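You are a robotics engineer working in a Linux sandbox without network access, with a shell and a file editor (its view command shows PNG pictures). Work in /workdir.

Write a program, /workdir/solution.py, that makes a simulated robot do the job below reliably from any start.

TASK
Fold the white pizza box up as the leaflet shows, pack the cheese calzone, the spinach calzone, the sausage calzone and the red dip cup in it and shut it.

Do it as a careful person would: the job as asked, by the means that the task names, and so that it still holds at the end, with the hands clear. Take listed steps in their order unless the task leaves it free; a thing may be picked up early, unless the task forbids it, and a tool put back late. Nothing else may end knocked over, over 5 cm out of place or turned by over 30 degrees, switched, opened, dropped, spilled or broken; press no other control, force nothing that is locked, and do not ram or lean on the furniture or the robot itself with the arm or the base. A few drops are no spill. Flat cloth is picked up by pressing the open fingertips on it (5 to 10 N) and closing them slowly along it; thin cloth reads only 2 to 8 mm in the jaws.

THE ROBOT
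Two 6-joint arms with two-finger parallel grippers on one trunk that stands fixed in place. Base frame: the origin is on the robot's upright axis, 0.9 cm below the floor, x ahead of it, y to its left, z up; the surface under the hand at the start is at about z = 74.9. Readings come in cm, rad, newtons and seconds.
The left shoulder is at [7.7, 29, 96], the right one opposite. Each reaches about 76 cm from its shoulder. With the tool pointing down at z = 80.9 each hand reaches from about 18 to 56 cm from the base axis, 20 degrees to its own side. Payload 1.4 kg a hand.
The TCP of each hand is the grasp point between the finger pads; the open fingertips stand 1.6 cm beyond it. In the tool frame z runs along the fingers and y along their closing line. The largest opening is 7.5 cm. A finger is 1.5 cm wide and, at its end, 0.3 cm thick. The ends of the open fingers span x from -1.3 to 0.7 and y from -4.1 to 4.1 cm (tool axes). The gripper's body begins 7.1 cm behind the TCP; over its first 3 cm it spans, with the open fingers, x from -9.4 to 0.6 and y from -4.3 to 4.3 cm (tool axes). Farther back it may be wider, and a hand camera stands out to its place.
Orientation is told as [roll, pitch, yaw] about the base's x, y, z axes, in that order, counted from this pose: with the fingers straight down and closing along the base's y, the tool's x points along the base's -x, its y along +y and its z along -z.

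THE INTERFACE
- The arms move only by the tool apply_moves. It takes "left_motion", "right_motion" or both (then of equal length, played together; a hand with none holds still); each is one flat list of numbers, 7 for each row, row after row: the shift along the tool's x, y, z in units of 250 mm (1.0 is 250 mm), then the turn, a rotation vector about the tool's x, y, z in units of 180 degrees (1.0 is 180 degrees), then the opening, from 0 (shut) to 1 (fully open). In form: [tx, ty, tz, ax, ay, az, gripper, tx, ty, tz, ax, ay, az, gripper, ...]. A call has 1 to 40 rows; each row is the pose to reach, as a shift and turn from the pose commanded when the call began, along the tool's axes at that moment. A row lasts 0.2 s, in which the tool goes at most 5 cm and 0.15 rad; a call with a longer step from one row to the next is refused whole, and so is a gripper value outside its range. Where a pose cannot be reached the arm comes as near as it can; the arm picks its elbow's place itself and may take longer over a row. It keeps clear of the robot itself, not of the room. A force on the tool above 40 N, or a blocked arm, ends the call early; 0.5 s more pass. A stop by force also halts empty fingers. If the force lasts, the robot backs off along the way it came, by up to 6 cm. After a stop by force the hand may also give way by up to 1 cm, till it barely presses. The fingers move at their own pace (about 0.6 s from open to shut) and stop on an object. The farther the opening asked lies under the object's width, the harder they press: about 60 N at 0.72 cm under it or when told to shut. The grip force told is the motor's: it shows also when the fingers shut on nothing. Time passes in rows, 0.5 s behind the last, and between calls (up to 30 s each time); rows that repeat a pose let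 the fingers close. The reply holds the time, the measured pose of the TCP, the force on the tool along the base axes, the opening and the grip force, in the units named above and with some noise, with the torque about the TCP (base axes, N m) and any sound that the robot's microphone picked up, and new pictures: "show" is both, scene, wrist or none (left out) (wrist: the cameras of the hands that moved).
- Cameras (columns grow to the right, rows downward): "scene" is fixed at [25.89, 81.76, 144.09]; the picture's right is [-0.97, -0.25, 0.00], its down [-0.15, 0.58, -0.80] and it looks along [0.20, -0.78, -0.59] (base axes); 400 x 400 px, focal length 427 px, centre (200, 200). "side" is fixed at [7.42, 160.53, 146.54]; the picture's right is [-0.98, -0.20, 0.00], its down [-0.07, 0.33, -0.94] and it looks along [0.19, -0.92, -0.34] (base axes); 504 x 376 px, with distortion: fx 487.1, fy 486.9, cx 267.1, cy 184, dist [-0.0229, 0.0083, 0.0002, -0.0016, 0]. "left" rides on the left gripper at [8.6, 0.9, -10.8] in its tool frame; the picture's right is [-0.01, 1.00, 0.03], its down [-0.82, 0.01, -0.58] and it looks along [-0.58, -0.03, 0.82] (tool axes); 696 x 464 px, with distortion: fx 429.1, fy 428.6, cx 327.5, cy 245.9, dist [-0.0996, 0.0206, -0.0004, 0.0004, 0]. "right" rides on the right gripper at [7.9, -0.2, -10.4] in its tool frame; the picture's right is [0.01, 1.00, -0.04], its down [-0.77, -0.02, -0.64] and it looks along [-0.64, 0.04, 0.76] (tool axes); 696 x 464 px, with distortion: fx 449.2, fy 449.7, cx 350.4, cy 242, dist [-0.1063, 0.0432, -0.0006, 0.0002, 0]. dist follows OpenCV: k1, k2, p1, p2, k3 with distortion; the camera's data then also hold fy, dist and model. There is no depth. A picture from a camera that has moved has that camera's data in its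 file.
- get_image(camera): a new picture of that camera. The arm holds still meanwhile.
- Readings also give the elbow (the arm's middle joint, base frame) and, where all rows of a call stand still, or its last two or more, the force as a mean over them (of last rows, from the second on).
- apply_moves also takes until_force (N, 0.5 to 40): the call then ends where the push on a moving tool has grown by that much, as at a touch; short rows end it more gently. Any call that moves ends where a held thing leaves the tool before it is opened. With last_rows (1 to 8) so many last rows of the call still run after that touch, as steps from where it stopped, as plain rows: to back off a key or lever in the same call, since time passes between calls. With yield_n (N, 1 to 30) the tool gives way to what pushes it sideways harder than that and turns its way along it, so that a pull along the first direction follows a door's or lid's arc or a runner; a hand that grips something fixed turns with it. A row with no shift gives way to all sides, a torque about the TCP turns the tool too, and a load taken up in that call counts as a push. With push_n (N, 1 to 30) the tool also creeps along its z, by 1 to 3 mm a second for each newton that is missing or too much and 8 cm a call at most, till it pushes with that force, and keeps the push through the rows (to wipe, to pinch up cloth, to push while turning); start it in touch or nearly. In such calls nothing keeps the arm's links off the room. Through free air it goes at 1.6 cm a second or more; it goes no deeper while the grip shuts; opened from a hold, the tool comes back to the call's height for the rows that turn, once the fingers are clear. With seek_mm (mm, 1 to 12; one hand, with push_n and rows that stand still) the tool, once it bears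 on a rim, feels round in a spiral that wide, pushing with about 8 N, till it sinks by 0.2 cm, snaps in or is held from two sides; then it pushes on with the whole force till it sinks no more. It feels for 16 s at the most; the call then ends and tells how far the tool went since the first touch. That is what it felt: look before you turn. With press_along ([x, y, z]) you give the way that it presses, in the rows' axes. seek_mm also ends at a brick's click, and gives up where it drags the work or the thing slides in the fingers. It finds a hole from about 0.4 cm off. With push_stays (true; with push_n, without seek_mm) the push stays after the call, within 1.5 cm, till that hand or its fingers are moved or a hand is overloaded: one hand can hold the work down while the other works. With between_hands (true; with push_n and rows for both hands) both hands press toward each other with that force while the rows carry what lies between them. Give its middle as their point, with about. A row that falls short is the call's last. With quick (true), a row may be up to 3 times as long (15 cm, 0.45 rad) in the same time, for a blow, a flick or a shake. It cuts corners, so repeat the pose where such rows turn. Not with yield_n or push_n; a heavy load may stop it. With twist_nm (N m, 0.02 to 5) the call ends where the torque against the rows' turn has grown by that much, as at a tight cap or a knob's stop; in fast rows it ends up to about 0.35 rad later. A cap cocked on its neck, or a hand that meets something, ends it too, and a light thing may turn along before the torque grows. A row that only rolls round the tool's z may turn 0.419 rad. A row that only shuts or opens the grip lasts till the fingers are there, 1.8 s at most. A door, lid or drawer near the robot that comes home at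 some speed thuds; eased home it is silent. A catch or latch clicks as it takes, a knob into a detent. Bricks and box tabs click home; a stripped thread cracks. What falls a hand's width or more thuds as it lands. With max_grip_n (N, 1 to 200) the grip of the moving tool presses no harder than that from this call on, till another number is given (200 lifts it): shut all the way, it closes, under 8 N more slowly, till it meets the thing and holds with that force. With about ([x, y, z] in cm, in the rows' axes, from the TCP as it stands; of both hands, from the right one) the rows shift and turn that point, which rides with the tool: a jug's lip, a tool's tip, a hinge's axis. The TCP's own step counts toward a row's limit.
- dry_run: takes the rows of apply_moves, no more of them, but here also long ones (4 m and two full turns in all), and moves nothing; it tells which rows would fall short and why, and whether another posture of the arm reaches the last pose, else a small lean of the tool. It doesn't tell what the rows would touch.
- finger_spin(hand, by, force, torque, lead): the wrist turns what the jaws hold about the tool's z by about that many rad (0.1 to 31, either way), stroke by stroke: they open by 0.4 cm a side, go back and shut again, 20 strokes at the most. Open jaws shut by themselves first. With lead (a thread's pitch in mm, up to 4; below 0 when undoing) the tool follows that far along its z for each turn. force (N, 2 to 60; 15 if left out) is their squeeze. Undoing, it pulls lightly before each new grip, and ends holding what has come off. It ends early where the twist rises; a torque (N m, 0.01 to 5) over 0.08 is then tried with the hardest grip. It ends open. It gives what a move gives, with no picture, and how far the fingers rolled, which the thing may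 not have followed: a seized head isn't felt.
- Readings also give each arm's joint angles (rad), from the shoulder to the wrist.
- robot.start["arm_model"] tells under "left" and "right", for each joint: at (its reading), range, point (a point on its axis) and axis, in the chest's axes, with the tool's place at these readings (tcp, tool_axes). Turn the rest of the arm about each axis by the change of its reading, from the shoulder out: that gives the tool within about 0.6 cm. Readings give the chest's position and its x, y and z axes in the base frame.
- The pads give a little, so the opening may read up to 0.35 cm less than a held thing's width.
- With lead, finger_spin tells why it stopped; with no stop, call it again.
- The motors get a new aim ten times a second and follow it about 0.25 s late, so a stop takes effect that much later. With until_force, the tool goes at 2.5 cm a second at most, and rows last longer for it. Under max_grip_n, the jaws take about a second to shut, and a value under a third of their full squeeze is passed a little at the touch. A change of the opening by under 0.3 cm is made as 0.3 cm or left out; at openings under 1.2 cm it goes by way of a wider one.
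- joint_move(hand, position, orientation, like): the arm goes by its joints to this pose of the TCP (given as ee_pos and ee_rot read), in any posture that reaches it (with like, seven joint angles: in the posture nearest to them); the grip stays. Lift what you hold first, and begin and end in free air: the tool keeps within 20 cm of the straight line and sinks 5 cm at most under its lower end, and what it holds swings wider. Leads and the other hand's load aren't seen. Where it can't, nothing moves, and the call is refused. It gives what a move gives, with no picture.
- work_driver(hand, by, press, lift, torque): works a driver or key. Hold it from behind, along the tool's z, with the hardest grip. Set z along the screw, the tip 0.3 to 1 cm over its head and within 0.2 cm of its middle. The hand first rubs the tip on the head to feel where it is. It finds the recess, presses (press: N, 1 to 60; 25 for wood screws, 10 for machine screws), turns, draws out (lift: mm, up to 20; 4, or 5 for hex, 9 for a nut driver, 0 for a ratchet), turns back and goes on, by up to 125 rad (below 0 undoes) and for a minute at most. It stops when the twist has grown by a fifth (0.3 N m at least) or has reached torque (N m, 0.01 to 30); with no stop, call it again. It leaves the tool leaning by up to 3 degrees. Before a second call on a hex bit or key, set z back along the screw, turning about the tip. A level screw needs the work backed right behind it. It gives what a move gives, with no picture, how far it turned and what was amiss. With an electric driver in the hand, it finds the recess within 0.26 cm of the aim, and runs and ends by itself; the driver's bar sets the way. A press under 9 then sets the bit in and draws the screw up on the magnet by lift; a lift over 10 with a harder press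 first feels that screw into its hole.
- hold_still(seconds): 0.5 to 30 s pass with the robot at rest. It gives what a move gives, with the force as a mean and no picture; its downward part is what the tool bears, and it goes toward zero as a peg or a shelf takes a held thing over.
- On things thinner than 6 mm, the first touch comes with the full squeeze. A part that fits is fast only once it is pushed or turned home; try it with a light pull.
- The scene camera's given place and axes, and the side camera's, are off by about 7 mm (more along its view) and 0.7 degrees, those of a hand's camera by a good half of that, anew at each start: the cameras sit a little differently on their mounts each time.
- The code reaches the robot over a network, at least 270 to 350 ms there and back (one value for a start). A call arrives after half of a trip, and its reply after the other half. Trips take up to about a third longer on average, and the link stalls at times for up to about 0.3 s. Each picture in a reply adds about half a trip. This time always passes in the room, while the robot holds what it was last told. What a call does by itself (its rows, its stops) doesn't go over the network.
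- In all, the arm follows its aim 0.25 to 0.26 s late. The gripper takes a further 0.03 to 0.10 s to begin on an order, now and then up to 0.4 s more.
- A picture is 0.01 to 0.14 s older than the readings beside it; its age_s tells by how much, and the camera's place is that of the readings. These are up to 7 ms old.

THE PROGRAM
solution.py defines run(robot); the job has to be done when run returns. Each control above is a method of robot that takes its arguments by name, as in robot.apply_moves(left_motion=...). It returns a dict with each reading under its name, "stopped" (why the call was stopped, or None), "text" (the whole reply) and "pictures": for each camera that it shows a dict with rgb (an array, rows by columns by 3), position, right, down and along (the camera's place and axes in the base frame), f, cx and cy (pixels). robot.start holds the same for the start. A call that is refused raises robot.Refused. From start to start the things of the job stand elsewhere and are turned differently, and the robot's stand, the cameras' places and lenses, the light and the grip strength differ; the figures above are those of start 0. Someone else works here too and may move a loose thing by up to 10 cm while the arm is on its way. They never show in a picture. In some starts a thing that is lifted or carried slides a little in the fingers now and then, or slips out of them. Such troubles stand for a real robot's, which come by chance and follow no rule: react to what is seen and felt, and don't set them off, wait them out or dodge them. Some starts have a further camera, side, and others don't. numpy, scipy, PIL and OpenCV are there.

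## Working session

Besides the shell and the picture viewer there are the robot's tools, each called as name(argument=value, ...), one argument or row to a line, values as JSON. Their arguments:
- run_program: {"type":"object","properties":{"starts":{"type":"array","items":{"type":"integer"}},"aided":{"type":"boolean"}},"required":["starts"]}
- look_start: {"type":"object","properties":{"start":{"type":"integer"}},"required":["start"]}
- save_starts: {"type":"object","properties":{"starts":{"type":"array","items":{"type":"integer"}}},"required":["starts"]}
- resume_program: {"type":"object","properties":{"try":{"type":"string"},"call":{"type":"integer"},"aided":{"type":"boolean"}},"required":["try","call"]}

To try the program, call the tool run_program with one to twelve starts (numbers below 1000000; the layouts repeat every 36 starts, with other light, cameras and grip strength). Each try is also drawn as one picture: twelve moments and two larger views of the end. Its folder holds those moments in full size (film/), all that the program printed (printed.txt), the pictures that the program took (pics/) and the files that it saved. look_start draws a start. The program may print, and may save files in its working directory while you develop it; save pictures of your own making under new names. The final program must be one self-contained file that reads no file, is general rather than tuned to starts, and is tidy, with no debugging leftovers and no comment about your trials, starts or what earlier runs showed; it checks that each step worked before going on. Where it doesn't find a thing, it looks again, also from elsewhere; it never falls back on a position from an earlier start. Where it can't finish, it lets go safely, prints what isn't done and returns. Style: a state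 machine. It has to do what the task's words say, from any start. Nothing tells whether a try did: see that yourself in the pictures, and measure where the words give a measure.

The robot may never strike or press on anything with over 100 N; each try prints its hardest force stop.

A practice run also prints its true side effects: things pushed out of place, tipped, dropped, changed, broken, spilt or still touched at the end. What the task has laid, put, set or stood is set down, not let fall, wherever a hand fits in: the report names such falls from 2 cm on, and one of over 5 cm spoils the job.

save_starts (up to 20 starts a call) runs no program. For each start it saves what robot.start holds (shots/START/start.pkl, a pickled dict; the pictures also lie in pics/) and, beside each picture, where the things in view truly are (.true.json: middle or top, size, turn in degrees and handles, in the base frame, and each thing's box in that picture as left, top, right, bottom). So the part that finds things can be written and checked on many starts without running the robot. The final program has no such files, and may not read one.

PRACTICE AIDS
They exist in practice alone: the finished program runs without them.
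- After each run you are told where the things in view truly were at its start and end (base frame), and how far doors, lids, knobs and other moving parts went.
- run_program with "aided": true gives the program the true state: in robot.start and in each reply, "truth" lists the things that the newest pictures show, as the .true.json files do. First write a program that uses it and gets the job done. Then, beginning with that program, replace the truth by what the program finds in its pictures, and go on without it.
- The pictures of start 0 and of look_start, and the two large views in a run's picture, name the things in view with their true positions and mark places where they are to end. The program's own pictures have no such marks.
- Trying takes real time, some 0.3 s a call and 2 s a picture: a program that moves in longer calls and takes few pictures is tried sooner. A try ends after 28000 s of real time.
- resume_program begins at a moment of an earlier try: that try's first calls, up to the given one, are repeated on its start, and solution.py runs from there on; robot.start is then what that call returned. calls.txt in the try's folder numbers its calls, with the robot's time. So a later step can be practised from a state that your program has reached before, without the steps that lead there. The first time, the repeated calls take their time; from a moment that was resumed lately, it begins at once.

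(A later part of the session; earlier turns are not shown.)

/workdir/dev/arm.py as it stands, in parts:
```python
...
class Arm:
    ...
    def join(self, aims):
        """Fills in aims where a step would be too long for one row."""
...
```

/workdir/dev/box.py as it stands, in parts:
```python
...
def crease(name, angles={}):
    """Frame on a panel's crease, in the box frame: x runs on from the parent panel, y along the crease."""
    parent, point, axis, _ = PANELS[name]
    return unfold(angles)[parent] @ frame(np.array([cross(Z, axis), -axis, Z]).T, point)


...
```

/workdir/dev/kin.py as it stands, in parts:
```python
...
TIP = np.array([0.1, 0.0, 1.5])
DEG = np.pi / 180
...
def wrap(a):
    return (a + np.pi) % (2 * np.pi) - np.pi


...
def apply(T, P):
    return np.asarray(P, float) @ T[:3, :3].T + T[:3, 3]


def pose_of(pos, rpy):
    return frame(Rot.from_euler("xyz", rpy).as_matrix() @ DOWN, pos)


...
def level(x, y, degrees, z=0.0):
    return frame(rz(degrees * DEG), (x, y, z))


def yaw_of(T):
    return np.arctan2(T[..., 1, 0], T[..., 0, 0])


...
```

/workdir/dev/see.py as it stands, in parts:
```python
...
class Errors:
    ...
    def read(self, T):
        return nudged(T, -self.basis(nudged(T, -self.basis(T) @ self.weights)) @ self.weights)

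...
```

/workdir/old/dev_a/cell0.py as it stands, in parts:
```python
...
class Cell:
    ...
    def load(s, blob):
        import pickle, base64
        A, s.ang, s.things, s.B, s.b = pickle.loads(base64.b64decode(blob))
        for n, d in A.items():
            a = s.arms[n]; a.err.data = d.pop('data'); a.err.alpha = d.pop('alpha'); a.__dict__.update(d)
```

```bash
cd /workdir; export OMP_NUM_THREADS=1; cat > tmp/a.py <<'E'
import pickle,glob,sys,numpy as np,zlib,re
for m in 'head kin cam box solid see'.split(): exec(open(f'/workdir/dev/{m}.py').read())
f=lambda v,n=1:','.join(f'{x:.{n}f}' for x in v); res=[]
for d in sorted(glob.glob('/workdir/runs/088*')):
    L=pickle.load(open(d+'/log.pkl','rb')); b=None
    S=[(int(m[2]),int(m[1]),{'w':'wing','s':'side','f':'fla'}[m[3][0]]+m[3][-1],m[4],m[5],[]) for m in re.finditer(r'\[(\d+)\] (\d+) Sweep (\S+) (\S+) (\S+)',open(d+'/notes.txt').read())]
    for e in L:
        o=e['out']
        for t in o.get('truth',[]):
            if t['name']=='white pizza box': b=level(*t['centre'][:2],t['yaw'],t['centre'][2])
        for a0,a1,name,key,hk,rows in S:
            if a0<e['n']<=a1:
                h='left' if hk[0]=='l' else 'right'
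                if h+'_ee_pos' in o: rows.append((e['tag'],b,apply(pose_of(o[h+'_ee_pos'],o[h+'_ee_rot']),TIP),o[h+'_contact_force']))
    for a0,a1,name,key,hk,rows in S:
        p=[r for r in rows if 'line<press' in r[0]][-1]; c=[r for r in rows if 'line<stand_up' in r[0]][-1]; z=[r for r in rows if 'swing' in r[0]][-1]
        R=(p[1]@crease(name))[:3,:3].T; sp=(*eval(hk[1:])[:2],0); mid=apply(crease(name),(0,0,0))
        D=lambda u,v:(f((R@(apply(v[1],sp)-apply(u[1],sp)))[:2]),f((R@(v[2]-u[2]))[:2]),round((wrap(yaw_of(v[1])-yaw_of(u[1])))/DEG))
        s=np.linalg.norm(apply(z[1],sp)-apply(p[1],sp)); res.append((eval(hk[1:])[2],s))
        if s>0.6: print(d[-2:],name,hk,'press',*D(p,c),'swing',*D(c,z),'F',f(R@c[3],0))
res=np.array(res)
for t in (0,15,30,42): print(t,(res[:,0]==t).sum(),(res[res[:,0]==t,1]>0.6).sum())
E
python3 tmp/a.py
```

```text
t1 wing+ l(0,26,30,270,135) press 0.0,0.0 0.5,-0.2 0 swing -0.7,0.2 -0.5,0.2 2 F -1,-2,24
10 side- l(6,0,15,270,225) press -0.1,-0.0 -0.1,0.2 0 swing -0.6,0.0 -0.5,-0.0 -3 F -1,1,23
10 side- l(6,0,42,270,180) press 0.0,0.0 -0.0,0.2 0 swing -1.6,-0.0 -1.4,0.0 -3 F 1,1,19
10 side- l(6,-4,42,270,180) press 0.0,0.0 0.1,0.2 0 swing -1.6,0.2 -1.4,0.3 -3 F -1,-3,17
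10 wing+ l(0,22,42,315,180) press 0.0,0.0 0.7,-0.3 0 swing -0.7,0.2 -0.7,0.3 1 F 3,-3,26
13 side- r(0,8,42,45,135) press 0.3,0.3 -0.0,0.0 0 swing 0.0,0.2 0.0,0.1 1 F -4,-4,22
13 wing+ l(0,26,30,315,180) press 0.0,0.0 0.7,-0.2 0 swing -0.6,0.2 -0.4,0.2 2 F 1,-1,23
t2 side+ r(-6,8,42,90,270) press -0.2,-0.2 0.1,0.1 0 swing -0.5,-0.1 -0.3,-0.2 0 F 3,4,24
21 side+ r(-6,0,42,90,225) press -0.1,-0.1 0.0,0.4 0 swing -0.8,-0.4 -0.7,-0.3 0 F 2,6,26
31 wing+ l(0,22,42,315,180) press 0.0,0.0 1.0,-0.2 0 swing -0.6,0.3 -0.7,0.5 1 F 3,-4,26
t5 wing+ l(0,22,42,315,180) press 0.0,0.0 0.5,-0.5 0 swing -1.2,0.3 -1.1,0.4 2 F 5,-5,25
t6 side+ r(-6,4,42,90,225) press 0.0,-0.1 0.1,0.2 0 swing -0.7,-0.2 -0.6,-0.2 -2 F 0,3,25
t6 side- r(0,8,42,90,315) press 0.1,0.1 -0.1,-0.4 0 swing -0.2,0.5 -0.0,0.4 2 F -4,-6,27
t6 wing+ l(0,22,42,315,180) press -0.1,0.1 0.8,-0.1 0 swing -0.9,0.2 -0.6,0.3 2 F 5,-6,25
t8 wing+ l(0,22,42,315,180) press 0.0,0.0 0.9,-0.1 0 swing -0.9,0.2 -0.6,0.4 2 F 4,-3,26
t9 wing+ l(0,22,42,315,180) press -0.1,-0.0 0.4,-0.5 0 swing -0.7,0.3 -0.9,0.3 1 F 4,-4,24
0 0 0
15 15 1
30 48 2
42 33 13
```

```bash
cd /workdir && wc -l dev/*.py && cat dev/job.py
```

```text
   276 dev/arm.py
     2 dev/blob.py
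   111 dev/box.py
    62 dev/cam.py
   182 dev/cell.py
   152 dev/dev.py
   390 dev/folds.py
    18 dev/head.py
   270 dev/job.py
   176 dev/kin.py
   156 dev/lid.py
   231 dev/pack.py
   312 dev/plan.py
   330 dev/see.py
    82 dev/solid.py
   147 dev/things.py
    51 dev/x1.py
    22 dev/x2.py
     3 dev/x3.py
     9 dev/x4.py
    33 dev/x5.py
    11 dev/x6.py
     9 dev/x7.py
  3035 total
def overview(cell, point, distance):
    """Pictures of a point by both hands in turn."""
    return [shot for arm in cell.arms.values() for shot in view(cell, arm, point, distance)]


def look_round(cell, aside=0.0):
    """Pictures of all of the table that the hands can reach."""
    shots = []
    for arm in cell.arms.values():
        for x, y, distance in ((32, 12, 45), (66, 4, 55), (58, 42, 48), (36, 52, 45)):
            shots += view(cell, arm, np.array([x + aside / 2, (y + aside) * SIDE[arm.name], cell.table]), distance, 7.5)
        cell.park(arm)
    return shots + [cell.snap("scene")]


def calibrate(cell, arm, shots):
    """Learns the errors of an arm, its camera and its fingers from views of the blank with the hand turned all ways."""
    shots = [s for s in shots if s.camera == arm.name]
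    cell.park(arm.other)
    for k, (height, turns) in enumerate(((15, (0, 180)), (11, (90, 270)), (12, (45, 135, 225, 315)),
                                         (5, (0, 180)), (5, (90, 270)))):
        choice = Ways(itertools.product((0, 15), turns, (-8, 12, 20) if k < 3 else (0, 5)),
                      lambda tilt, turn, y: 0.01 * tilt + 0.01 * abs(y - 3),
                      lambda tilt, turn, y: [placed(rot(Y * -tilt * DEG) @ rz(turn * DEG) @ DOWN, np.array([0, y, height]))],
                      7.5).best(cell, arm)
        if choice:
            arm.go(cell.B @ choice.poses[0], 7.5, show="wrist")
            shots += cell.fresh
            cell.confirm_box()
        offset = tool_offset(shots) if k >= 2 else None
        if offset is not None:
            arm.offset = offset
            return


def release(cell, arm):
    """Sets down or lets go what the hand holds and lifts it clear; each move is made as far as it will go."""
    with contextlib.suppress(Fault):
        if len(arm.burden) and arm.width > 3:
            arm.nudge(-Z * (lowest(moved(arm.pose(), arm.burden)) - cell.table - CARD), 0.8, loose=True)
        arm.bear((0, 0, 0), rows=2)
    arm.burden = arm.burden[:0]
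    with contextlib.suppress(Fault):
        arm.jaws(min(7.5, arm.width + 1.5 * (arm.width > 0.08)), max_grip_n=200, loose=True)
    away = unit((arm.pose() - arm.other.pose())[:3, 3] * (1, 1, 0))
    for aside in (0 * away, 3 * away, 3 * X, 3 * Y * SIDE[arm.name]):
        height = lowest(arm.spheres()) - cell.table
        if height < 8:
            with contextlib.suppress(Fault):
                arm.rise(10 - height, aside)


def release_both(cell):
    """Frees the hands, the upper one first, as the lower one may be holding the blank in place."""
    arms = sorted(cell.arms.values(), key=lambda arm: -arm.pose()[2, 3])
    for arm in arms:
        release(cell, arm)
    for arm in arms:
        with contextlib.suppress(cell.robot.Refused):
            arm.resync()


def easiest(steps):
    """The step that is done best where the box lies, and its plan."""
    return max(((step, step.plan(step.cell.B)) for step in steps), key=lambda pair: pair[1].score, default=(None, NO_PLAN))


class State(enum.Enum):
    SURVEY = "find the box"
    SIDES = "fold the sides up"
    EARS = "fold the ears in"
    FRONT = "roll the front wall over the ears"
    FLAPS = "fold the lid's wings and flap"
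    PACK = "pack the food"
    SHUT = "shut the lid"
    CHECK = "check the shut box"
    FIND_FOOD = "look for the food"
    RECOVER = "let go and look again"
    GIVE_UP = "give up"
    DONE = "done"


class Job:
    """The state machine. A visit to a state does one piece of what the measured box still lacks."""

    STAGES = list(State)[:8]
    VISITS = {State.SURVEY: 4, State.SIDES: 28, State.EARS: 28, State.FRONT: 10, State.FLAPS: 32, State.PACK: 28,
              State.SHUT: 16, State.CHECK: 5, State.FIND_FOOD: 12, State.RECOVER: 40, State.GIVE_UP: 1}
    # How far each panel is bent so that it springs back to about upright, and the least angle that will do.
    BENDS = {"side": (164, 80), "front ear": (148, 70), "back ear": (165, 84), "wing": (180, 83), "flap": (160, 68)}

    def __init__(self, robot):
        self.cell = Cell(robot)
        self.first = self.cell.fresh
        self.state = self.stage = State.SURVEY
        self.visits = collections.Counter()
        self.step, self.moves, self.trouble = None, [], "it did not work in several tries"

    def run(self):
        while self.state is not State.DONE:
            self.state = self.visit(self.state)

    def visit(self, state):
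        self.visits[state] += 1
        if state in self.STAGES:
            self.stage, self.step = state, None
        if self.visits[state] > self.VISITS[state]:
            return State.GIVE_UP
        try:
            return getattr(self, state.name.lower())()
        except (Fault, self.cell.robot.Refused) as fault:
            self.trouble = str(fault)
            return State.RECOVER

    def survey(self):
        cell = self.cell
        shots = look_round(cell, 4 * (self.visits[State.SURVEY] - 1))
        middle = sorted(shots[:-1], key=lambda s: abs(s.on_level(s.size / 2, cell.table)[0, 1]))[:4]
        cell.find_box(shots[-1:] + middle + self.first, 26, 180)
        blank = [(T, low - 0.8, high + 0.8) for T, low, high in box_blocks(cell.B, cell.ang).values()]
        shots, self.first = self.first + shots, []
        for arm in (None, *cell.arms.values()):
            if arm:
                calibrate(cell, arm, shots)
            for shot in shots:
                cell.box.place(shot)
            *cell.edges, foot = find_edges([Map(shot, cell.table, blank) for shot in shots], cell.B[:2, 3])
            cell.leaflet = (above(foot, cell.table), (0, -22, 0), (20, 22, 27))
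        cell.watch(shots)
        return State.SIDES

    def find_food(self):
        self.cell.watch(look_round(self.cell, (0, 7, -7)[self.visits[State.FIND_FOOD] % 3]))
        return self.stage

    def lacking(self, *kinds):
        """The next step for each panel of these kinds that does not stand yet."""
        cell, steps = self.cell, []
        for name in PANELS:
            kind = name.rstrip("+-")
            if kind not in kinds:
                continue
            bend = Ear if "ear" in kind else Sweep
            (top, least), tries = self.BENDS[kind], min(len(cell.tried[bend.__name__, name]), 3)
            if cell.ang[name] < 8 and bend is Sweep:
                steps.append(Pinch(cell, name))
            elif cell.ang[name] < least - 3 * max(tries - 1, 0):
                steps.append(bend(cell, name, min(top + 4 * tries, max(top + 4, 172))))
        return steps

    def advance(self, steps):
        """Does the easiest of the steps, or the next thing that brings the box to a place where it can be done."""
        cell = self.cell
        if cell.food_missing():
            return State.FIND_FOOD
        step, plan = easiest(steps)
        station, blockers = best_station(cell, step, plan, 0.2 + 0.15 * len(self.moves))
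        strays = list(filter(cell.on_lid if self.stage is State.SHUT else cell.on_blank, cell.food))
        if strays + blockers:
            return self.clear((strays + blockers)[0], station)
        if station is not cell.B:
            step, plan = easiest([Move(cell, wall, station) for wall in handles(cell)])
            if not plan.work:
                step, plan = easiest([Drag(cell, station)])
            if not plan.work:
                raise Fault("the box cannot be moved")
        self.step, self.moves = step, self.moves + [step.name] if isinstance(step, (Move, Drag)) else []
        step.perform(plan)
        return self.stage

    def clear(self, food, station):
        """Takes a piece of food out of the way; if there is no place for it, the work goes round it."""
        cell = self.cell
        carries = [Carry(cell, food, targets) for targets in (aside_targets(cell, food, station), relay_targets(cell, 0.8))]
        food.toll += 0.05
        if carries[0].ease < 0.2 and Rake(cell, food).choice or any(carry.choice for carry in carries):
            return self.carry(carries)
        food.toll += 1
        return self.stage

    def carry(self, carries):
        self.step = max(carries, key=lambda carry: carry.score)
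        if self.step.ease < 0.2:
            rake = Rake(self.cell, self.step.food)
            if rake.choice and not (self.step.choice and len(rake.tried) > 5):
                self.step = rake
        if not self.step.choice:
            raise Fault(f"a {self.step.food.kind} is out of reach")
        self.step.perform()
        return self.stage

    def sides(self):
        steps = self.lacking("side")
        return self.advance(steps) if steps else State.EARS

    def leaning_sides(self, low, high):
        """The steps that stand the sides up whose angles lie beyond these bounds."""
        cell = self.cell
        return [Move(cell, name, cell.B) for name in handles(cell) if not low < cell.ang[name] < high and name not in self.moves]

    def ears(self):
        # The inner wall's edge is lifted first: afterwards the ears would be in the hand's way.
        if apply(unfold(self.cell.ang)["inner"], (0, -21.9, 0))[2] < 0.75:
            return self.advance([Pinch(self.cell, "inner")])
        steps = self.lacking("front ear", "back ear")
        # The ears of a side that leans inward would jam on the base.
        return self.advance(self.leaning_sides(72, 91.5) or steps) if steps else State.FRONT

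    def front(self):
        cell = self.cell
        if cell.box.latched:
            return State.FLAPS if cell.clicks >= 2 or len(cell.tried["Latch", "front"]) > 1 else self.advance([Latch(cell)])
        # The ears of a side that leans outward stand too high for the inner wall.
        return self.advance(self.leaning_sides(83, 100) or [Roll(cell)])

    def flaps(self):
        steps = self.lacking("wing") or self.lacking("flap")
        return self.advance(steps) if steps else State.PACK

    def pack(self):
        cell = self.cell
        if cell.food_missing():
            return State.FIND_FOOD
        loose = [food for food in cell.food if not packed(cell, food)]
        if not loose:
            return State.SHUT
        carries = [Carry(cell, food, slot_targets(cell, food)) for food in loose]
        if max(carry.score for carry in carries) < 0.3:
            carries += [Carry(cell, food, relay_targets(cell, 0.3)) for food in loose]
        return self.carry(carries)

    def shut(self):
        cell = self.cell
        if cell.ang["lid"] > 84:
            return State.CHECK
        lifted = lid_slope(cell) > 4 or len(cell.tried["LiftLid", "lid"]) > 2 * len(cell.tried["ShutLid", "lid"]) + (lid_slope(cell) < 1)
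        return self.advance([ShutLid(cell) if lifted else LiftLid(cell)])

    def check(self):
        cell = self.cell
        cell.box.loosen(1, 2)
        cell.inspect(overview(cell, apply(cell.B, (0, -5, 5)), 36), ["lid"])
        cell.park(*cell.arms.values())
        return State.DONE if cell.ang["lid"] > 84 else State.SHUT

    def recover(self):
        cell = self.cell
        release_both(cell)
        if self.stage is not State.SURVEY:
            shots = overview(cell, apply(cell.B, (0, 5, 0)), 44)
            cell.park(*cell.arms.values())
            scene = cell.snap("scene")
            cell.find_box([scene] + shots, 15, 45)
            cell.inspect(shots, self.step.changes if self.step else [])
            cell.watch([scene] + shots)
        return self.stage

    def give_up(self):
        try:
            release_both(self.cell)
            self.cell.park(*self.cell.arms.values())
        except (Fault, self.cell.robot.Refused) as fault:
            print(f"The hands could not be drawn clear: {fault}")
        left = ", ".join(stage.value for stage in self.STAGES[self.STAGES.index(self.stage):])
        print(f"Not done: {left}. Last trouble: {self.trouble}.")
        return State.DONE


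def run(robot):
    Job(robot).run()
```

```bash
cd /workdir && cat dev/folds.py
```

```text
def middle(name):
    """Where the middle of a panel's free edge lies along its crease."""
    outline = PANELS[name][3]
    y = apply(inv(crease(name)), np.c_[outline, np.zeros(len(outline))])[:, 1]
    return (y.min() + y.max()) / 2 + (1.5 * np.sign(y.sum()) if "wing" in name else 0)


def touch_down(arm, T, spot):
    """Lowers a fingertip until it rests lightly on what lies under it at the pose T."""
    arm.line(above(T, -0.6), step=0.8)
    arm.bear(-4 * Z, spot, 2)
    arm.accept()


class Pinch(Step):
    """Lifts a flat panel: one finger holds its parent down by the crease, the other takes the edge, the hand rolls."""

    LEAN, PRESS, DRAW, SQUEEZE = 3.3, 24, 6.5, 18

    def __init__(self, cell, name):
        super().__init__(cell, name)
        self.depth, self.middle = depth_of(name) - CARD * (name == "inner"), middle(name)
        self.inside = 6.95 - self.depth
        places = (0, -2.5, 2.5) if name == "inner" else (0, -3, 3, -6, 6) if "side" in name else (0, -4, 4)

        def poses(*key):
            return ([self.pose(key, 7.5, -self.inside, -self.LEAN, z)[0] for z in (7, CARD / 2)]
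                    + [self.pose(key, self.depth, 0, roll)[0] for roll in (key[3] / 2, key[3])])

        def mark(x):
            return lambda fore, flip, u, roll: apply(self.C, (x, u + self.middle, 0))

        self.ways = Ways(itertools.product(range(-40, 41, 10), (1, -1), places, (46, 36)),
                         lambda fore, flip, u, roll: 0.01 * abs(fore) + 0.015 * abs(u) + 0.015 * (46 - roll),
                         poses, (7.5, 7.5, 6, 6), family(name))
        self.ways.resting(mark(-1.2), lambda inland: 9 * (inland < 1))
        self.ways.resting(mark(self.depth), lambda inland: 0.35 * (np.abs(inland) < 1.6))

    def pose(self, key, width, x, roll, z=CARD / 2):
        T, spot = leaning(key[0], key[1], roll, (x, key[2] + self.middle, z), -width / 2 - 0.1)
        return self.C @ T, spot

    def work(self, arm, key, plan):
        cell = self.cell
        self.approach(arm, plan.work.poses[0], 7.5)
        T, spot = self.pose(key, 7.5, -self.inside, -self.LEAN)
        T, (out, along) = cell.B @ T, self.H[:3, :2].T
        arm.line(above(T, 2))
        arm.settle(0.2)
        arm.line([above(T, 1), T, above(T, -0.25)], step=0.8)
        # The fingers close while they press lightly, as they would chatter under the full push.
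        arm.bear(-6 * Z, spot * (1, 0.3, 1), 2)
        arm.send([arm.cmd] * 6, np.linspace(7.5, self.depth + 1.0, 7)[1:], loose=True)
        arm.bear(-self.PRESS * Z - self.DRAW / 2 * out, spot * (1, 0.3, 1))
        spot, start = self.pose(key, arm.width, 0, 0)[1], arm.pose()
        arm.jaws(0, loose=True, max_grip_n=12)
        if arm.width > self.depth - 0.8:
            rolls = np.r_[0, np.linspace(0, key[3], key[3] // 4 + 1)]
            arm.through([hinge(apply(start, spot), -along, roll * DEG) @ start for roll in rolls],
                        -self.PRESS * Z - self.DRAW * out, [spot] * len(rolls), max_grip_n=self.SQUEEZE)
        arm.jaws(min(arm.width + 0.35, 7.5), loose=True, max_grip_n=200)
        arm.accept()
        arm.line([arm.pose()] * 2 + [above(arm.pose(), 1.2)], loose=True)
        arm.line([above(arm.pose(), 3), cell.B @ plan.work.poses[0]], width=7.5, loose=True)
        cell.ang[self.name] = 15


class Fold(Step):
    """A step in which a finger pushes a panel round its crease."""

    def swing(self, arm, start, end, pose, push, lead=20, steer=False):
        """Follows pose(angle) = (pose, fingertip, opening), each stretch from where the hand has truly got to."""
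        B, H, grid = self.cell.B, self.H, np.arange(start, end + 8)
        track = np.array([apply(inv(self.C) @ T, spot) * (1, 0, 1) for T, spot, _ in map(pose, grid)])
        angle, extra, bias, stuck = start, 0.0, np.zeros(3), 0
        for _ in range(30):
            to, force = min(angle + lead, end + 4), push(angle + 5)
            poses, spots, widths = zip(*map(pose, np.linspace(angle, to, 4)[1:]))
            more = extra * unit(force)
            give = shift(*arm.GIVE * more)
            arm.through([give @ shift(*H[:3, :3] @ bias) @ B @ T for T in poses], force + more, spots, widths, hold=0)
            tip = spots[-1] * (1, arm.width / max(widths[-1], 0.1), 1)
            off = track - apply(inv(give @ H) @ arm.pose(), tip) * (1, 0, 1)
            k = np.linalg.norm(off, axis=1).argmin()
            stuck = (stuck + 1) * (extra == 9 and grid[k] < angle + 2)
            angle, bias = grid[k], steer * np.clip(0.9 * bias + 0.5 * off[k], -0.8, 0.8)
            extra = np.clip(extra + np.clip(2.5 * (to - angle) / lead - 0.75, -1, 1.5), 0, 9)
            if angle >= end - 5 or stuck == 3:
                break
        return angle

    def passes(self, *angles):
        """The panel, with all that hangs on it, at these angles."""
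        return Blocks([box_blocks(np.eye(4), {**self.cell.ang, self.name: a})[n] for a in angles for n in family(self.name)])

    def across(self, angle):
        """The direction in which a panel at this angle moves on."""
        return (self.H @ bent(angle))[:3, 2]


class Sweep(Fold):
    """Bends a lifted panel so far over, with the outer finger of the open hand, that it springs back to upright."""

    # The crease's torque (N cm) for each degree by which it is strained, and how far from the edge the fingertip bears.
    SPRING, UNDER = 0.36, 1.9

    def __init__(self, cell, name, top):
        super().__init__(cell, name)
        self.top, self.start, self.depth, self.middle = top, cell.ang[name], depth_of(name), middle(name)
        self.changes, self.swept = family(name), self.passes(100, 125, 150, top)

        def poses(*key):
            return [above(self.pose(key, *place)[0], z) for *place, z in
                    ((self.start, 1.2, 6), (self.start, 1.2, 0), (90, 0, 0), (90, 0, self.depth, 0), (min(top, 172), 0, 0), (80, 3.5, 6))]

        self.ways = Ways(itertools.product(range(-40, 41, 10), (1, -1), (0, -3, 3, -6, 6), (-20, -10, -4)),
                         lambda fore, flip, u, roll: 0.005 * abs(fore) + 0.02 * abs(u) + 0.1 * (roll > -5),
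                         poses, 7.5, family(name))
        self.ways.resting(lambda fore, flip, u, roll: apply(self.C, (0, u + self.middle, 0)), lambda inland: 0.15 * (inland < 2))
        self.helps = holds(18, 22, 26, 30, 34) if PANELS[name][0] == "lid" else holds(-8, -4, 0, 4, 8)

    def mismatch(self, key, places):
        return 0.04 * np.abs(apply(inv(self.C), places)[:, 1] - self.middle - key[2])

    def pose(self, key, angle, out=0.0, under=UNDER):
        """The finger bears on the panel's edge with its pad or, when the panel leans away, on its face with its tip."""
        fore, flip, u, roll = key
        if angle < 90 + roll:
            p = apply(bent(angle), (self.depth, 0, -CARD / 2))
            p = p - bent(roll)[:3, 2] * min(under, p[2])
        else:
            p = apply(bent(angle), (self.depth - under, 0, -CARD / 2 - 0.15 * np.sin((angle - 90 - roll) * DEG)))
        T, spot = leaning(fore, flip, roll, p + (out, u + self.middle, 0), 3.75)
        return self.C @ T, spot, 7.5

    def work(self, arm, key, plan):
        cell = self.cell
        self.approach(arm, plan.work.poses[0], 7.5)
        start, out, first = cell.ang[self.name], self.H[:3, 0], 88 + key[3]
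        self.stand_up(arm, key, start)
        miss = self.feel_crease(arm, key)

        def push(angle):
            return (self.C @ bent(angle))[:3, 2] * self.SPRING * np.clip(angle - start, 5, 0.4 * angle + 12) / (self.depth - self.UNDER)

        def pose(angle):
            T, spot, width = self.pose(key, angle)
            return shift(*miss + arm.GIVE * push(angle)) @ T, spot, width

        T, spot, _ = self.pose(key, first, 0.3)
        arm.accept()
        arm.line([arm.pose(), cell.B @ shift(*miss) @ T], 0.8, push=0.7 * Z - 1.5 * out, spot=spot)
        self.swing(arm, first, self.top, pose, lambda angle: cell.B[:3, :3] @ push(angle + 5), 14)
        arm.accept()
        arm.line([shift(*1.5 * out + 4 * Z) @ arm.pose(), cell.B @ plan.work.poses[-1]], 1, loose=True)
        cell.ang[self.name] = 85

    def stand_up(self, arm, key, start):
        """Brings the finger to the panel's edge, along the table if that is low, and draws the edge up."""
        cell, out, height = self.cell, self.H[:3, 0], self.depth * np.sin(start * DEG)
        T, spot, _ = self.pose(key, start, 1.2, height)
        on_table = height < 2.6 and cell.inland(apply(cell.B @ T, spot)) > 1
        under = height if on_table else min(2.6, height - 0.45)
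        T = cell.B @ self.pose(key, start, 1.2, under)[0]
        arm.line(above(T, under + 2))
        arm.settle(0.5)
        if on_table:
            touch_down(arm, T, spot)
        else:
            arm.line(T, step=0.8)
            arm.settle(0.2)
        arm.line(cell.B @ self.pose(key, start, 0, under)[0], 0.4, push=-np.interp(start, (30, 60), (5, 0)) * out - on_table * Z, spot=spot)
        if start < 70:
            self.swing(arm, start, 85, lambda a: self.pose(key, a, np.interp(a, (35, 70), (0, -0.4)), under),
                       lambda a: self.across(a) * np.interp(a - start, (0, 50), (1.5, 3)) - out * np.interp(a, (35, 70), (6.5, 0)))

    def feel_crease(self, arm, key):
        """Runs the fingertip down the panel to the table; tells how far from its known place the hand feels the crease."""
        out = self.H[:3, 0]
        T, spot, _ = self.pose(key, 90, 0.3, self.depth)
        T = self.cell.B @ T
        if self.cell.inland(apply(T, spot)) < 1.5:
            return np.zeros(3)
        arm.accept()
        arm.line([above(T, 2), above(T, -0.8)], 0.7, push=-2.5 * out - 3 * Z, spot=spot)
        gap = max(apply(inv(self.H) @ arm.pose(), spot)[0], 0)
        arm.nudge(-(gap + 0.3) * out - 0.2 * Z, 0.4, push=-6 * out - 3 * Z, spot=spot, hold=2)
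        miss = apply(inv(self.H) @ arm.pose(), spot) + (6 * arm.GIVE - CARD / 2, 0, 3 * arm.GIVE + CARD / 2)
        return self.C[:3, :3] @ np.clip(miss * (1, 0, 1), -1.3, 1.3)


def overhang(R, way):
    """How far the shut fingers stand out in this level direction beyond their tip."""
    S = moved(frame(R), finger_spheres(0))
    up, ahead = S[:, 2] - S[:, 2].min(), S[:, :3] @ way + S[:, 3]
    return ahead[up < 4].max() - ahead[up < 0.4].max()


def touching(T, block, away):
    """The tool pose, moved away until its shut fingers just touch the block."""
    s = np.arange(-0.5, 7, 0.05)
    hit = np.nonzero(Blocks([block]).gap(moved(T, finger_spheres(0)) + s[:, None, None] * np.r_[away, 0]) < 0)[0]
    return shift(*away * (s[hit[-1]] if len(hit) else 0)) @ T


class Ear(Fold):
    """Bends an ear of a raised side in with the shut fingers."""

    def __init__(self, cell, name, top):
        super().__init__(cell, name)
        self.top, self.start, self.angles, self.side = top, cell.ang[name], dict(cell.ang), PANELS[name][0]
        self.depth, self.middle = depth_of(name), middle(name)
        face = {a: (self.C @ bent(a))[:3, 2] for a in (self.start, 0, 50, 100, top)}
        self.tips = [apply(self.C @ bent(a), (self.depth - 1.7, self.middle, -out)) + z * Z for a, out, z in
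                     ((self.start, 2.5, 5), (self.start, 2.5, -1), (45, 0.5, -1), (90, 0.5, 0), (top, 0.5, 0), (70, 0.5, 5))]

        def cost(*key):
            R = STANCES[key]
            return 0.004 * key[0] + 0.2 * overhang(R, face[top]) + 0.03 * sum(overhang(R, face[a]) for a in (0, 50, 100))

        def poses(*key):
            back = face[self.start] * overhang(STANCES[key], face[self.start])
            return [placed(STANCES[key], tip - back * (k < 2)) for k, tip in enumerate(self.tips)]

        self.ways = Ways([key for key, R in STANCES.items() if overhang(R, face[top]) < 1.5 and overhang(R, face[0]) < 2.2],
                         cost, poses, 0, family(self.side))
        self.helps, self.swept = holds(-8, 0, 8, 18, 26), self.passes(45, 90, 120, top)

    def mismatch(self, key, places):
        return 9 * (np.linalg.norm(places[:, :2] - self.tips[4][:2], axis=1) < 7)

    def pose(self, key, angle, out=0.0):
        P = self.C @ bent(angle)
        tip = apply(P, (self.depth - np.interp(angle, (40, 100), (1.3, 1.9)), self.middle, 0))
        away = unit(P[:3, 2] * (-1, -1, 0))
        T = touching(placed(STANCES[key], tip - np.interp(angle, (40, 100), (1.4, 0.5)) * Z),
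                     box_blocks(np.eye(4), {**self.angles, self.name: angle})[self.name], away)
        return shift(*away * out) @ T, TIP, 0

    def work(self, arm, key, plan):
        cell, up = self.cell, shift(*5 * self.C[:3, 1] * np.sign(self.C[2, 1]))
        self.approach(arm, up @ self.pose(key, self.start, 1.3)[0], 0)
        start = cell.ang[self.name]
        first = self.pose(key, start, 1.5)[0]
        arm.line([cell.B @ up @ first, cell.B @ first], step=1)
        arm.settle(0.2)
        self.swing(arm, start - 10, self.top, lambda a: self.pose(key, a),
                   lambda a: self.across(a) * 0.007 * max(a, 20), 28)
        back = [cell.B @ self.pose(key, a)[0] for a in np.linspace(self.top, 0.55 * self.top - 15, 7)]
        arm.accept()
        arm.line(back)
        arm.rise(6)
        cell.ang[self.name] = 0.55 * self.top


class Roll(Fold):
    """Raises the front wall, rolls the inner wall over the front ears and presses its tabs home.

    The hand's path is told by the inner wall's slope, the sum of the three creases' angles.
    """

    HEEL = np.array([-9.0, 0, -7.1])
    STATION = (40.5, 9, 177)

    def __init__(self, cell):
        super().__init__(cell, "front")
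        front, bend = cell.ang["front"], cell.ang["rim"] + cell.ang["inner"]
        self.start = front + bend
        self.fronts = (front, front + 8, max(front + 10, 76))
        self.slopes = np.add(self.fronts, (bend, max(bend + 15, 35), max(bend + 15, 50)))
        self.level = max(self.slopes[-1], 172)

        def poses(*key):
            return ([above(self.carried(key, a, out)[0], z) for a, out, z in ((self.start, 1.5, 5), (self.start, 1.5, 0), (120, 0, 0))]
                    + [self.rolled(key, a)[0] for a in (180, 268)] + [self.heeled(key, 31)])

        self.ways = Ways([(fore * s, s, u * s) for fore in range(-30, 11, 10) for s in (1, -1) for u in (3.5, 5)],
                         lambda fore, flip, u: 0.005 * abs(fore) + 0.02 * abs(u), poses, (0, 0, 0, 5, 5, 2), PANELS)
        self.ways.resting(lambda fore, flip, u: apply(self.C, (12.5, u, 0)), lambda inland: 0.2 * (inland < 1.5) + 0.3 * (np.abs(inland) < 1.5))
        self.helps = holds(1, 4)

    def mismatch(self, key, places):
        return 0.02 * np.abs(places[:, 0])

    def straddled(self, key, slope, front, reach, lean, gap=None, out=0.0):
        """One finger is this far along the inner wall; the other is shut on it, or backs the front wall at a gap."""
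        rim = np.interp(slope, (20, 60, 200, 270), (0, 12, 14, 70))
        P = bent(front) @ shift(5.31, 0, 0) @ bent(rim) @ shift(0.68, 0, 0) @ bent(slope - front - rim)
        p = apply(P, (reach, 0, -0.3))
        if slope < 95 - lean:
            edge, along = apply(P, (5.27, 0, -0.3)), bent(95 - lean)[:3, 0]
            p = edge - along * min(5.27 - reach, edge[2] / along[2])
        width = 0 if gap is None else np.clip((5.31 * np.cos(front * DEG) + gap - p[0]) / np.cos(lean * DEG), 1.3, 7.5)
        T, spot = leaning(key[0], key[1], -lean, p + (out, key[2], 0), -width / 2 - 0.1)
        return self.C @ T, spot, width

    def carried(self, key, a, out=0.0):
        return self.straddled(key, a, np.interp(a, self.slopes, self.fronts), np.interp(a, (100, 150), (3.4, 3.7)),
                              np.interp(a, (90, 175), (35, 26)), np.interp(a, (110, 150), (0, 1.2)) if a > 110 else None, out)

    def rolled(self, key, a):
        return self.straddled(key, a, np.interp(a, (180, 230), (77, 86)), np.interp(a, (235, 260), (3.6, 3.3)),
                              np.interp(a, (180, 200, 240), (30, 17, 0)), 0.1)

    def heeled(self, key, tilt):
        return self.C @ leaning(tilt * key[1], key[1], 0, (-0.34, key[2], 2.6))[0]

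    def work(self, arm, key, plan):
        cell = self.cell
        self.approach(arm, plan.work.poses[0], self.carried(key, self.start)[2])
        self.get_under(arm, key)
        cell.clicks = 0
        if self.raise_wall(arm, key):
            cell.ang["front"] = 48
            if self.roll_over(arm, key):
                self.press_home(arm)
        self.let_go(arm)

    def get_under(self, arm, key):
        """Brings the fingertip under the inner wall, along the table if its edge is low."""
        cell, out = self.cell, self.H[:3, 0]
        T, spot, _ = self.carried(key, self.start)
        height, T = apply(T, spot)[2], cell.B @ T
        inland = cell.inland(apply(T, spot) + 1.5 * out)
        if height > 1 or inland < 1:
            T = above(T, 0 if height > 1 else -0.5 if inland < -1.5 else 0.2)
            arm.line(shift(*1.8 * out if self.start < 110 else -1.5 * self.across(self.start)) @ T)
            arm.settle(0.3)
            arm.line(T)
            return
        T = shift(*1.5 * out - height * Z) @ T
        arm.line(above(T, 2))
        arm.settle(0.5)
        touch_down(arm, T, spot)
        high = lowest(moved(arm.pose(), finger_spheres(arm.width))) + 0.12 - cell.table
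        arm.offset = arm.offset @ shift(0, 0, 0.6 * np.clip(high, -0.7, 0.7))
        arm.nudge(-1.7 * out, 0.4, push=-5 * out - Z, spot=spot)

    def raise_wall(self, arm, key):
        """Lifts the inner wall, and with it the front wall, and lays it level; tells whether that worked."""
        def push(a):
            here, there = (apply(self.cell.B @ T, spot) for T, spot, _ in (self.carried(key, a), self.carried(key, a + 8)))
            return unit(there - here) * np.interp(a, (150, 178), (3, 7)) - self.H[:3, 0] * np.interp(a, (20, 90), (3.5, 0))

        return self.swing(arm, self.start, self.level, lambda a: self.carried(key, a), push, steer=True) > 150

    def roll_over(self, arm, key):
        """Draws the outer finger up to the front wall and rolls the inner wall down; tells whether the jaws hold both."""
        B = self.cell.B
        rows = np.linspace((self.level, 76, 3.7, 26, 1.2), (self.level + 4, 77, 3.6, 30, 0.1), 6)
        poses, spots, widths = zip(*(self.straddled(key, *row) for row in rows))
        arm.through([B @ T for T in poses], -7 * Z, spots, widths)
        if self.swing(arm, self.level, 258, lambda a: self.rolled(key, a),
                      lambda a: -Z * np.interp(a, (215, 250), (9, 4)), steer=True) < 235:
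            return False
        arm.accept()
        arm.line([B @ self.heeled(key, key[0] * key[1])] * 3, width=1.25, loose=True)
        arm.line([B @ self.heeled(key, t) for t in np.linspace(key[0] * key[1], 29, 8)], turn=0.07, loose=True)
        return 0.55 < arm.width < 2

    def press_home(self, arm):
        """A firm squeeze brings the tabs over their slots; when the jaws open, the heel of the hand drives them in."""
        for force in (22, 25, 27, 29, 31, 31):
            for width in (0.3, 1.3):
                arm.jaws(width, 4, loose=True)
                arm.bear(-force * Z, self.HEEL)
            if self.cell.clicks >= 2:
                break

    def let_go(self, arm):
        arm.bear((0, 0, 0))
        arm.jaws(max(arm.width, 5), loose=True)
        arm.rise(8)


class Latch(Roll):
    """Presses the tabs home where the front wall stays rolled without their having clicked."""

    def __init__(self, cell):
        Step.__init__(self, cell, "front")
        self.ways = Ways([(0, s, u * s) for s in (1, -1) for u in (2, 3.5, 5)], lambda fore, flip, u: 0.02 * abs(u),
                         lambda *key: [above(self.heeled(key, 29), z) for z in (6, 0)], 4, PANELS)
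        self.helps = holds(1, 4)

    def work(self, arm, key, plan):
        self.approach(arm, plan.work.poses[0], 4)
        arm.line(self.cell.B @ above(plan.work.poses[1], 0.8), step=1)
        arm.settle(0.3)
        self.press_home(arm)
        self.let_go(arm)
```

```bash
cd /workdir && cat dev/lid.py
```

```text
def lid_slope(cell):
    """The direction in which the lid's far edge lies from the back crease."""
    return cell.ang["back"] + 0.79 * cell.ang["lid"]


class LidStep(Step):
    """Work on the lid, while the other hand holds the base down between the food."""

    STATION = (40, 7, 178)

    def __init__(self, cell):
        super().__init__(cell, "lid")
        self.C = crease("back")
        food = moved(inv(cell.B), np.vstack([f.spheres(cell.table) for f in cell.food]))
        spots = np.array([[(x, y, CARD / 2, 0)] for x in np.arange(-6, 6.1, 0.5) for y in np.arange(-3, 1.1, 0.5)])
        self.spot = apply(inv(crease("front")), spots[gap_between(spots, food).argmax(), 0, :3])
        self.helps = Ways(itertools.product(range(-30, 31, 10), (1, -1)), lambda fore, flip: 0.005 * abs(fore),
                          self.helping, 0, family("back"), 0.2)

    def helping(self, fore, flip):
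        return [crease("front") @ leaning(fore, flip, -18, self.spot + z * Z)[0] for z in (0, 7)]

    def hold(self, choice):
        self.approach(choice.arm, choice.poses[-1], 0)
        T = self.cell.B @ choice.poses[-2]
        choice.arm.line(above(T, 3.5))
        choice.arm.settle(0.3)
        press(choice.arm, T, 14)


class LiftLid(LidStep):
    """Lifts the lid and the back wall by a wing, so that they stay high enough for a finger to get under them."""

    def __init__(self, cell):
        super().__init__(cell)
        self.ways = Ways(itertools.product((1, -1), (29, 26), (1, -1), (-20, 0), (0, 10, 20, 35)),
                         lambda wing, y, flip, first, last: 0.02 * (29 - y) + 0.004 * (first + 20) + 0.01 * (35 - last),
                         lambda *key: [above(self.pose(key, 0), 5)] + [self.pose(key, t) for t in (0, 0.5, 1)], 3.5, PANELS)

    def pose(self, key, share):
        name = "wing+" if key[0] > 0 else "wing-"
        place = apply(unfold({"back": share * (50 + key[4] / 2), name: 92})[name], (12.1 * key[0], key[1], 0))
        lean = np.interp(share, (0, 1), key[3:])
        return aim(place, (0, np.tan(lean * DEG), -1), (0, key[2], 0), np.array([0, 0, 0.8]))

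    def work(self, arm, key, plan):
        cell = self.cell
        self.approach(arm, plan.work.poses[0], 3.5)
        arm.line(cell.B @ self.pose(key, 0), step=1)
        arm.settle(0.3)
        arm.jaws(0, 6, max_grip_n=8)
        if arm.width < 0.08:
            raise Fault("the wing is not between the fingers")
        for a, b in ((0, 1), (1, 0.5)):
            arm.line([cell.B @ self.pose(key, t) for t in np.linspace(a, b, 10)[1:]], step=2.5, loose=True)
        arm.jaws(3.5, max_grip_n=200)
        arm.rise(0, -6 * arm.pose()[:3, 2])
        cell.ang["back"] = 16


class ShutLid(LidStep):
    """Swings the lid over with shut fingers, tucks its flap in with the other hand and presses it home.

    The hand's path is told by the lid's slope, the sum of the two creases' angles.
    """

    def __init__(self, cell):
        slope = lid_slope(cell)
        self.start = start = min(slope / 0.93, 135) - 15 * (slope > 45)
        super().__init__(cell)

        def poses(*key):
            return ([above(self.pose(key, start, 3), z) for z in (7, 0)]
                    + [self.pose(key, a) for a in (60, 100, 140, 183) if a > start])

        self.ways = Ways(itertools.product(range(-30, 31, 10), (1, -1), (-4, 0, 4), (13, 11.5, 10)),
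                         lambda fore, flip, u, reach: 0.004 * abs(fore) + 0.02 * abs(u) + 0.03 * (13 - reach),
                         poses, 0, PANELS)

    def helping(self, fore, flip):
        return ([self.tucking((fore, flip), *place) for place in ((1.5, 5.8), (-4, 7.5), (-0.5, 4))]
                + super().helping(fore, flip) * int(self.start < 100))

    def tucking(self, key, depth, height):
        return crease("front") @ leaning(*key, -40, (-depth, 0, height))[0]

    def pose(self, key, angle, out=0.0):
        lean, back = np.interp(angle, (100, 180), (40, 15)), min(0.8 * angle, 90)
        # The fingers rub down the upright lid as they push it, which keeps the box from tipping.
        reach = np.interp(angle, (70, 100, 150), (15.8, key[3] + 3, key[3]))
        P = bent(back) @ shift(5.3, 0, 0) @ bent(angle - back)
        p = apply(P, (reach, 0, -0.3))
        if angle < 95 - lean:
            edge, along = apply(P, (20.3, 0, -0.3)), bent(95 - lean)[:3, 0]
            p = edge - along * min(20.3 - reach, edge[2] / along[2] - np.clip(edge[2] - 1.5, 0, 1))
        return self.C @ leaning(key[0], key[1], -lean, p + (out, key[2], 0))[0]

    def follow(self, arm, key, start, end, step=2.5, force=0.0):
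        angles = np.linspace(start, end, int(abs(end - start) / 5) + 2)[1:]
        arm.accept()
        arm.line([self.cell.B @ self.pose(key, a) for a in angles], step, push=-force * Z)

    def hold(self, choice):
        if self.start < 100:
            super().hold(choice)

    def work(self, arm, key, plan):
        cell, helper = self.cell, arm.other
        self.approach(arm, plan.work.poses[0], 0)
        self.get_under(arm, key)
        if self.start < 100:
            self.follow(arm, key, self.start, 105)
            helper.rise(0, -9 * helper.pose()[:3, 2])
            cell.ang.update(back=80, lid=25)
        helper.go(cell.B @ plan.help.poses[1], 0)
        helper.line([cell.B @ self.tucking(plan.help.key, depth, 4) for depth in (-2, -0.5)], step=1)
        self.follow(arm, key, max(self.start, 105), 150, 1.5)
        if arm.force @ (self.H @ bent(150))[:3, 2] < -8.5:
            return self.give_way(arm, key)
        helper.line([cell.B @ self.tucking(plan.help.key, *place) for place in ((-3, 4.5), (-4, 7.5))])
        helper.settle(0.3)
        self.follow(arm, key, 150, 166, 1.2)
        cell.ang.update(back=90, lid=74)
        self.tuck(arm, key, plan.help.key)
        for angle in (177, 180, 183):
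            self.follow(arm, key, angle - 3, angle, 0.4, 4)
        arm.bear(-15 * Z)
        self.follow(arm, key, 180, 135)
        cell.box.loosen(1, 2)

    def give_way(self, arm, key):
        """Lets the lid spring open again, as a wing has landed on a wall."""
        self.follow(arm, key, 135, 50)
        arm.line([self.cell.B @ above(self.pose(key, 50, 3), z) for z in (0, 7)])
        self.cell.ang.update(back=38, lid=18)

    def get_under(self, arm, key):
        """Brings the fingertips under the lid's far edge, along the table if that is low."""
        cell, out = self.cell, self.H[:3, 0]
        T = cell.B @ self.pose(key, self.start, 3)
        tip = apply(T, corner(T[:3, :3]))
        on_table = tip[2] < cell.table + 0.6 and cell.inland(tip) > 1
        arm.line(above(T, 2 * on_table))
        arm.settle(0.3)
        if on_table:
            touch_down(arm, above(T, cell.table - tip[2]), TIP)
            arm.nudge(0.3 * Z)
        arm.line(shift(*-3 * out) @ arm.target(), 0.5)

    def tuck(self, arm, key, grip):
        """The other hand pushes the flap in over the front wall and goes down with it."""
        helper, B = arm.other, self.cell.B
        for height, start, end in ((7.5, 166, 168), (6.6, 168, 172), (5.8, 172, 175)):
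            helper.line(B @ self.tucking(grip, 1.3, height), step=0.5, push=4 * B[:3, 1])
            self.follow(arm, key, start, end, 0.4, 4 * (end > 170))
        helper.line([B @ self.tucking(grip, depth, 6.6) for depth in (0, -4)])
```

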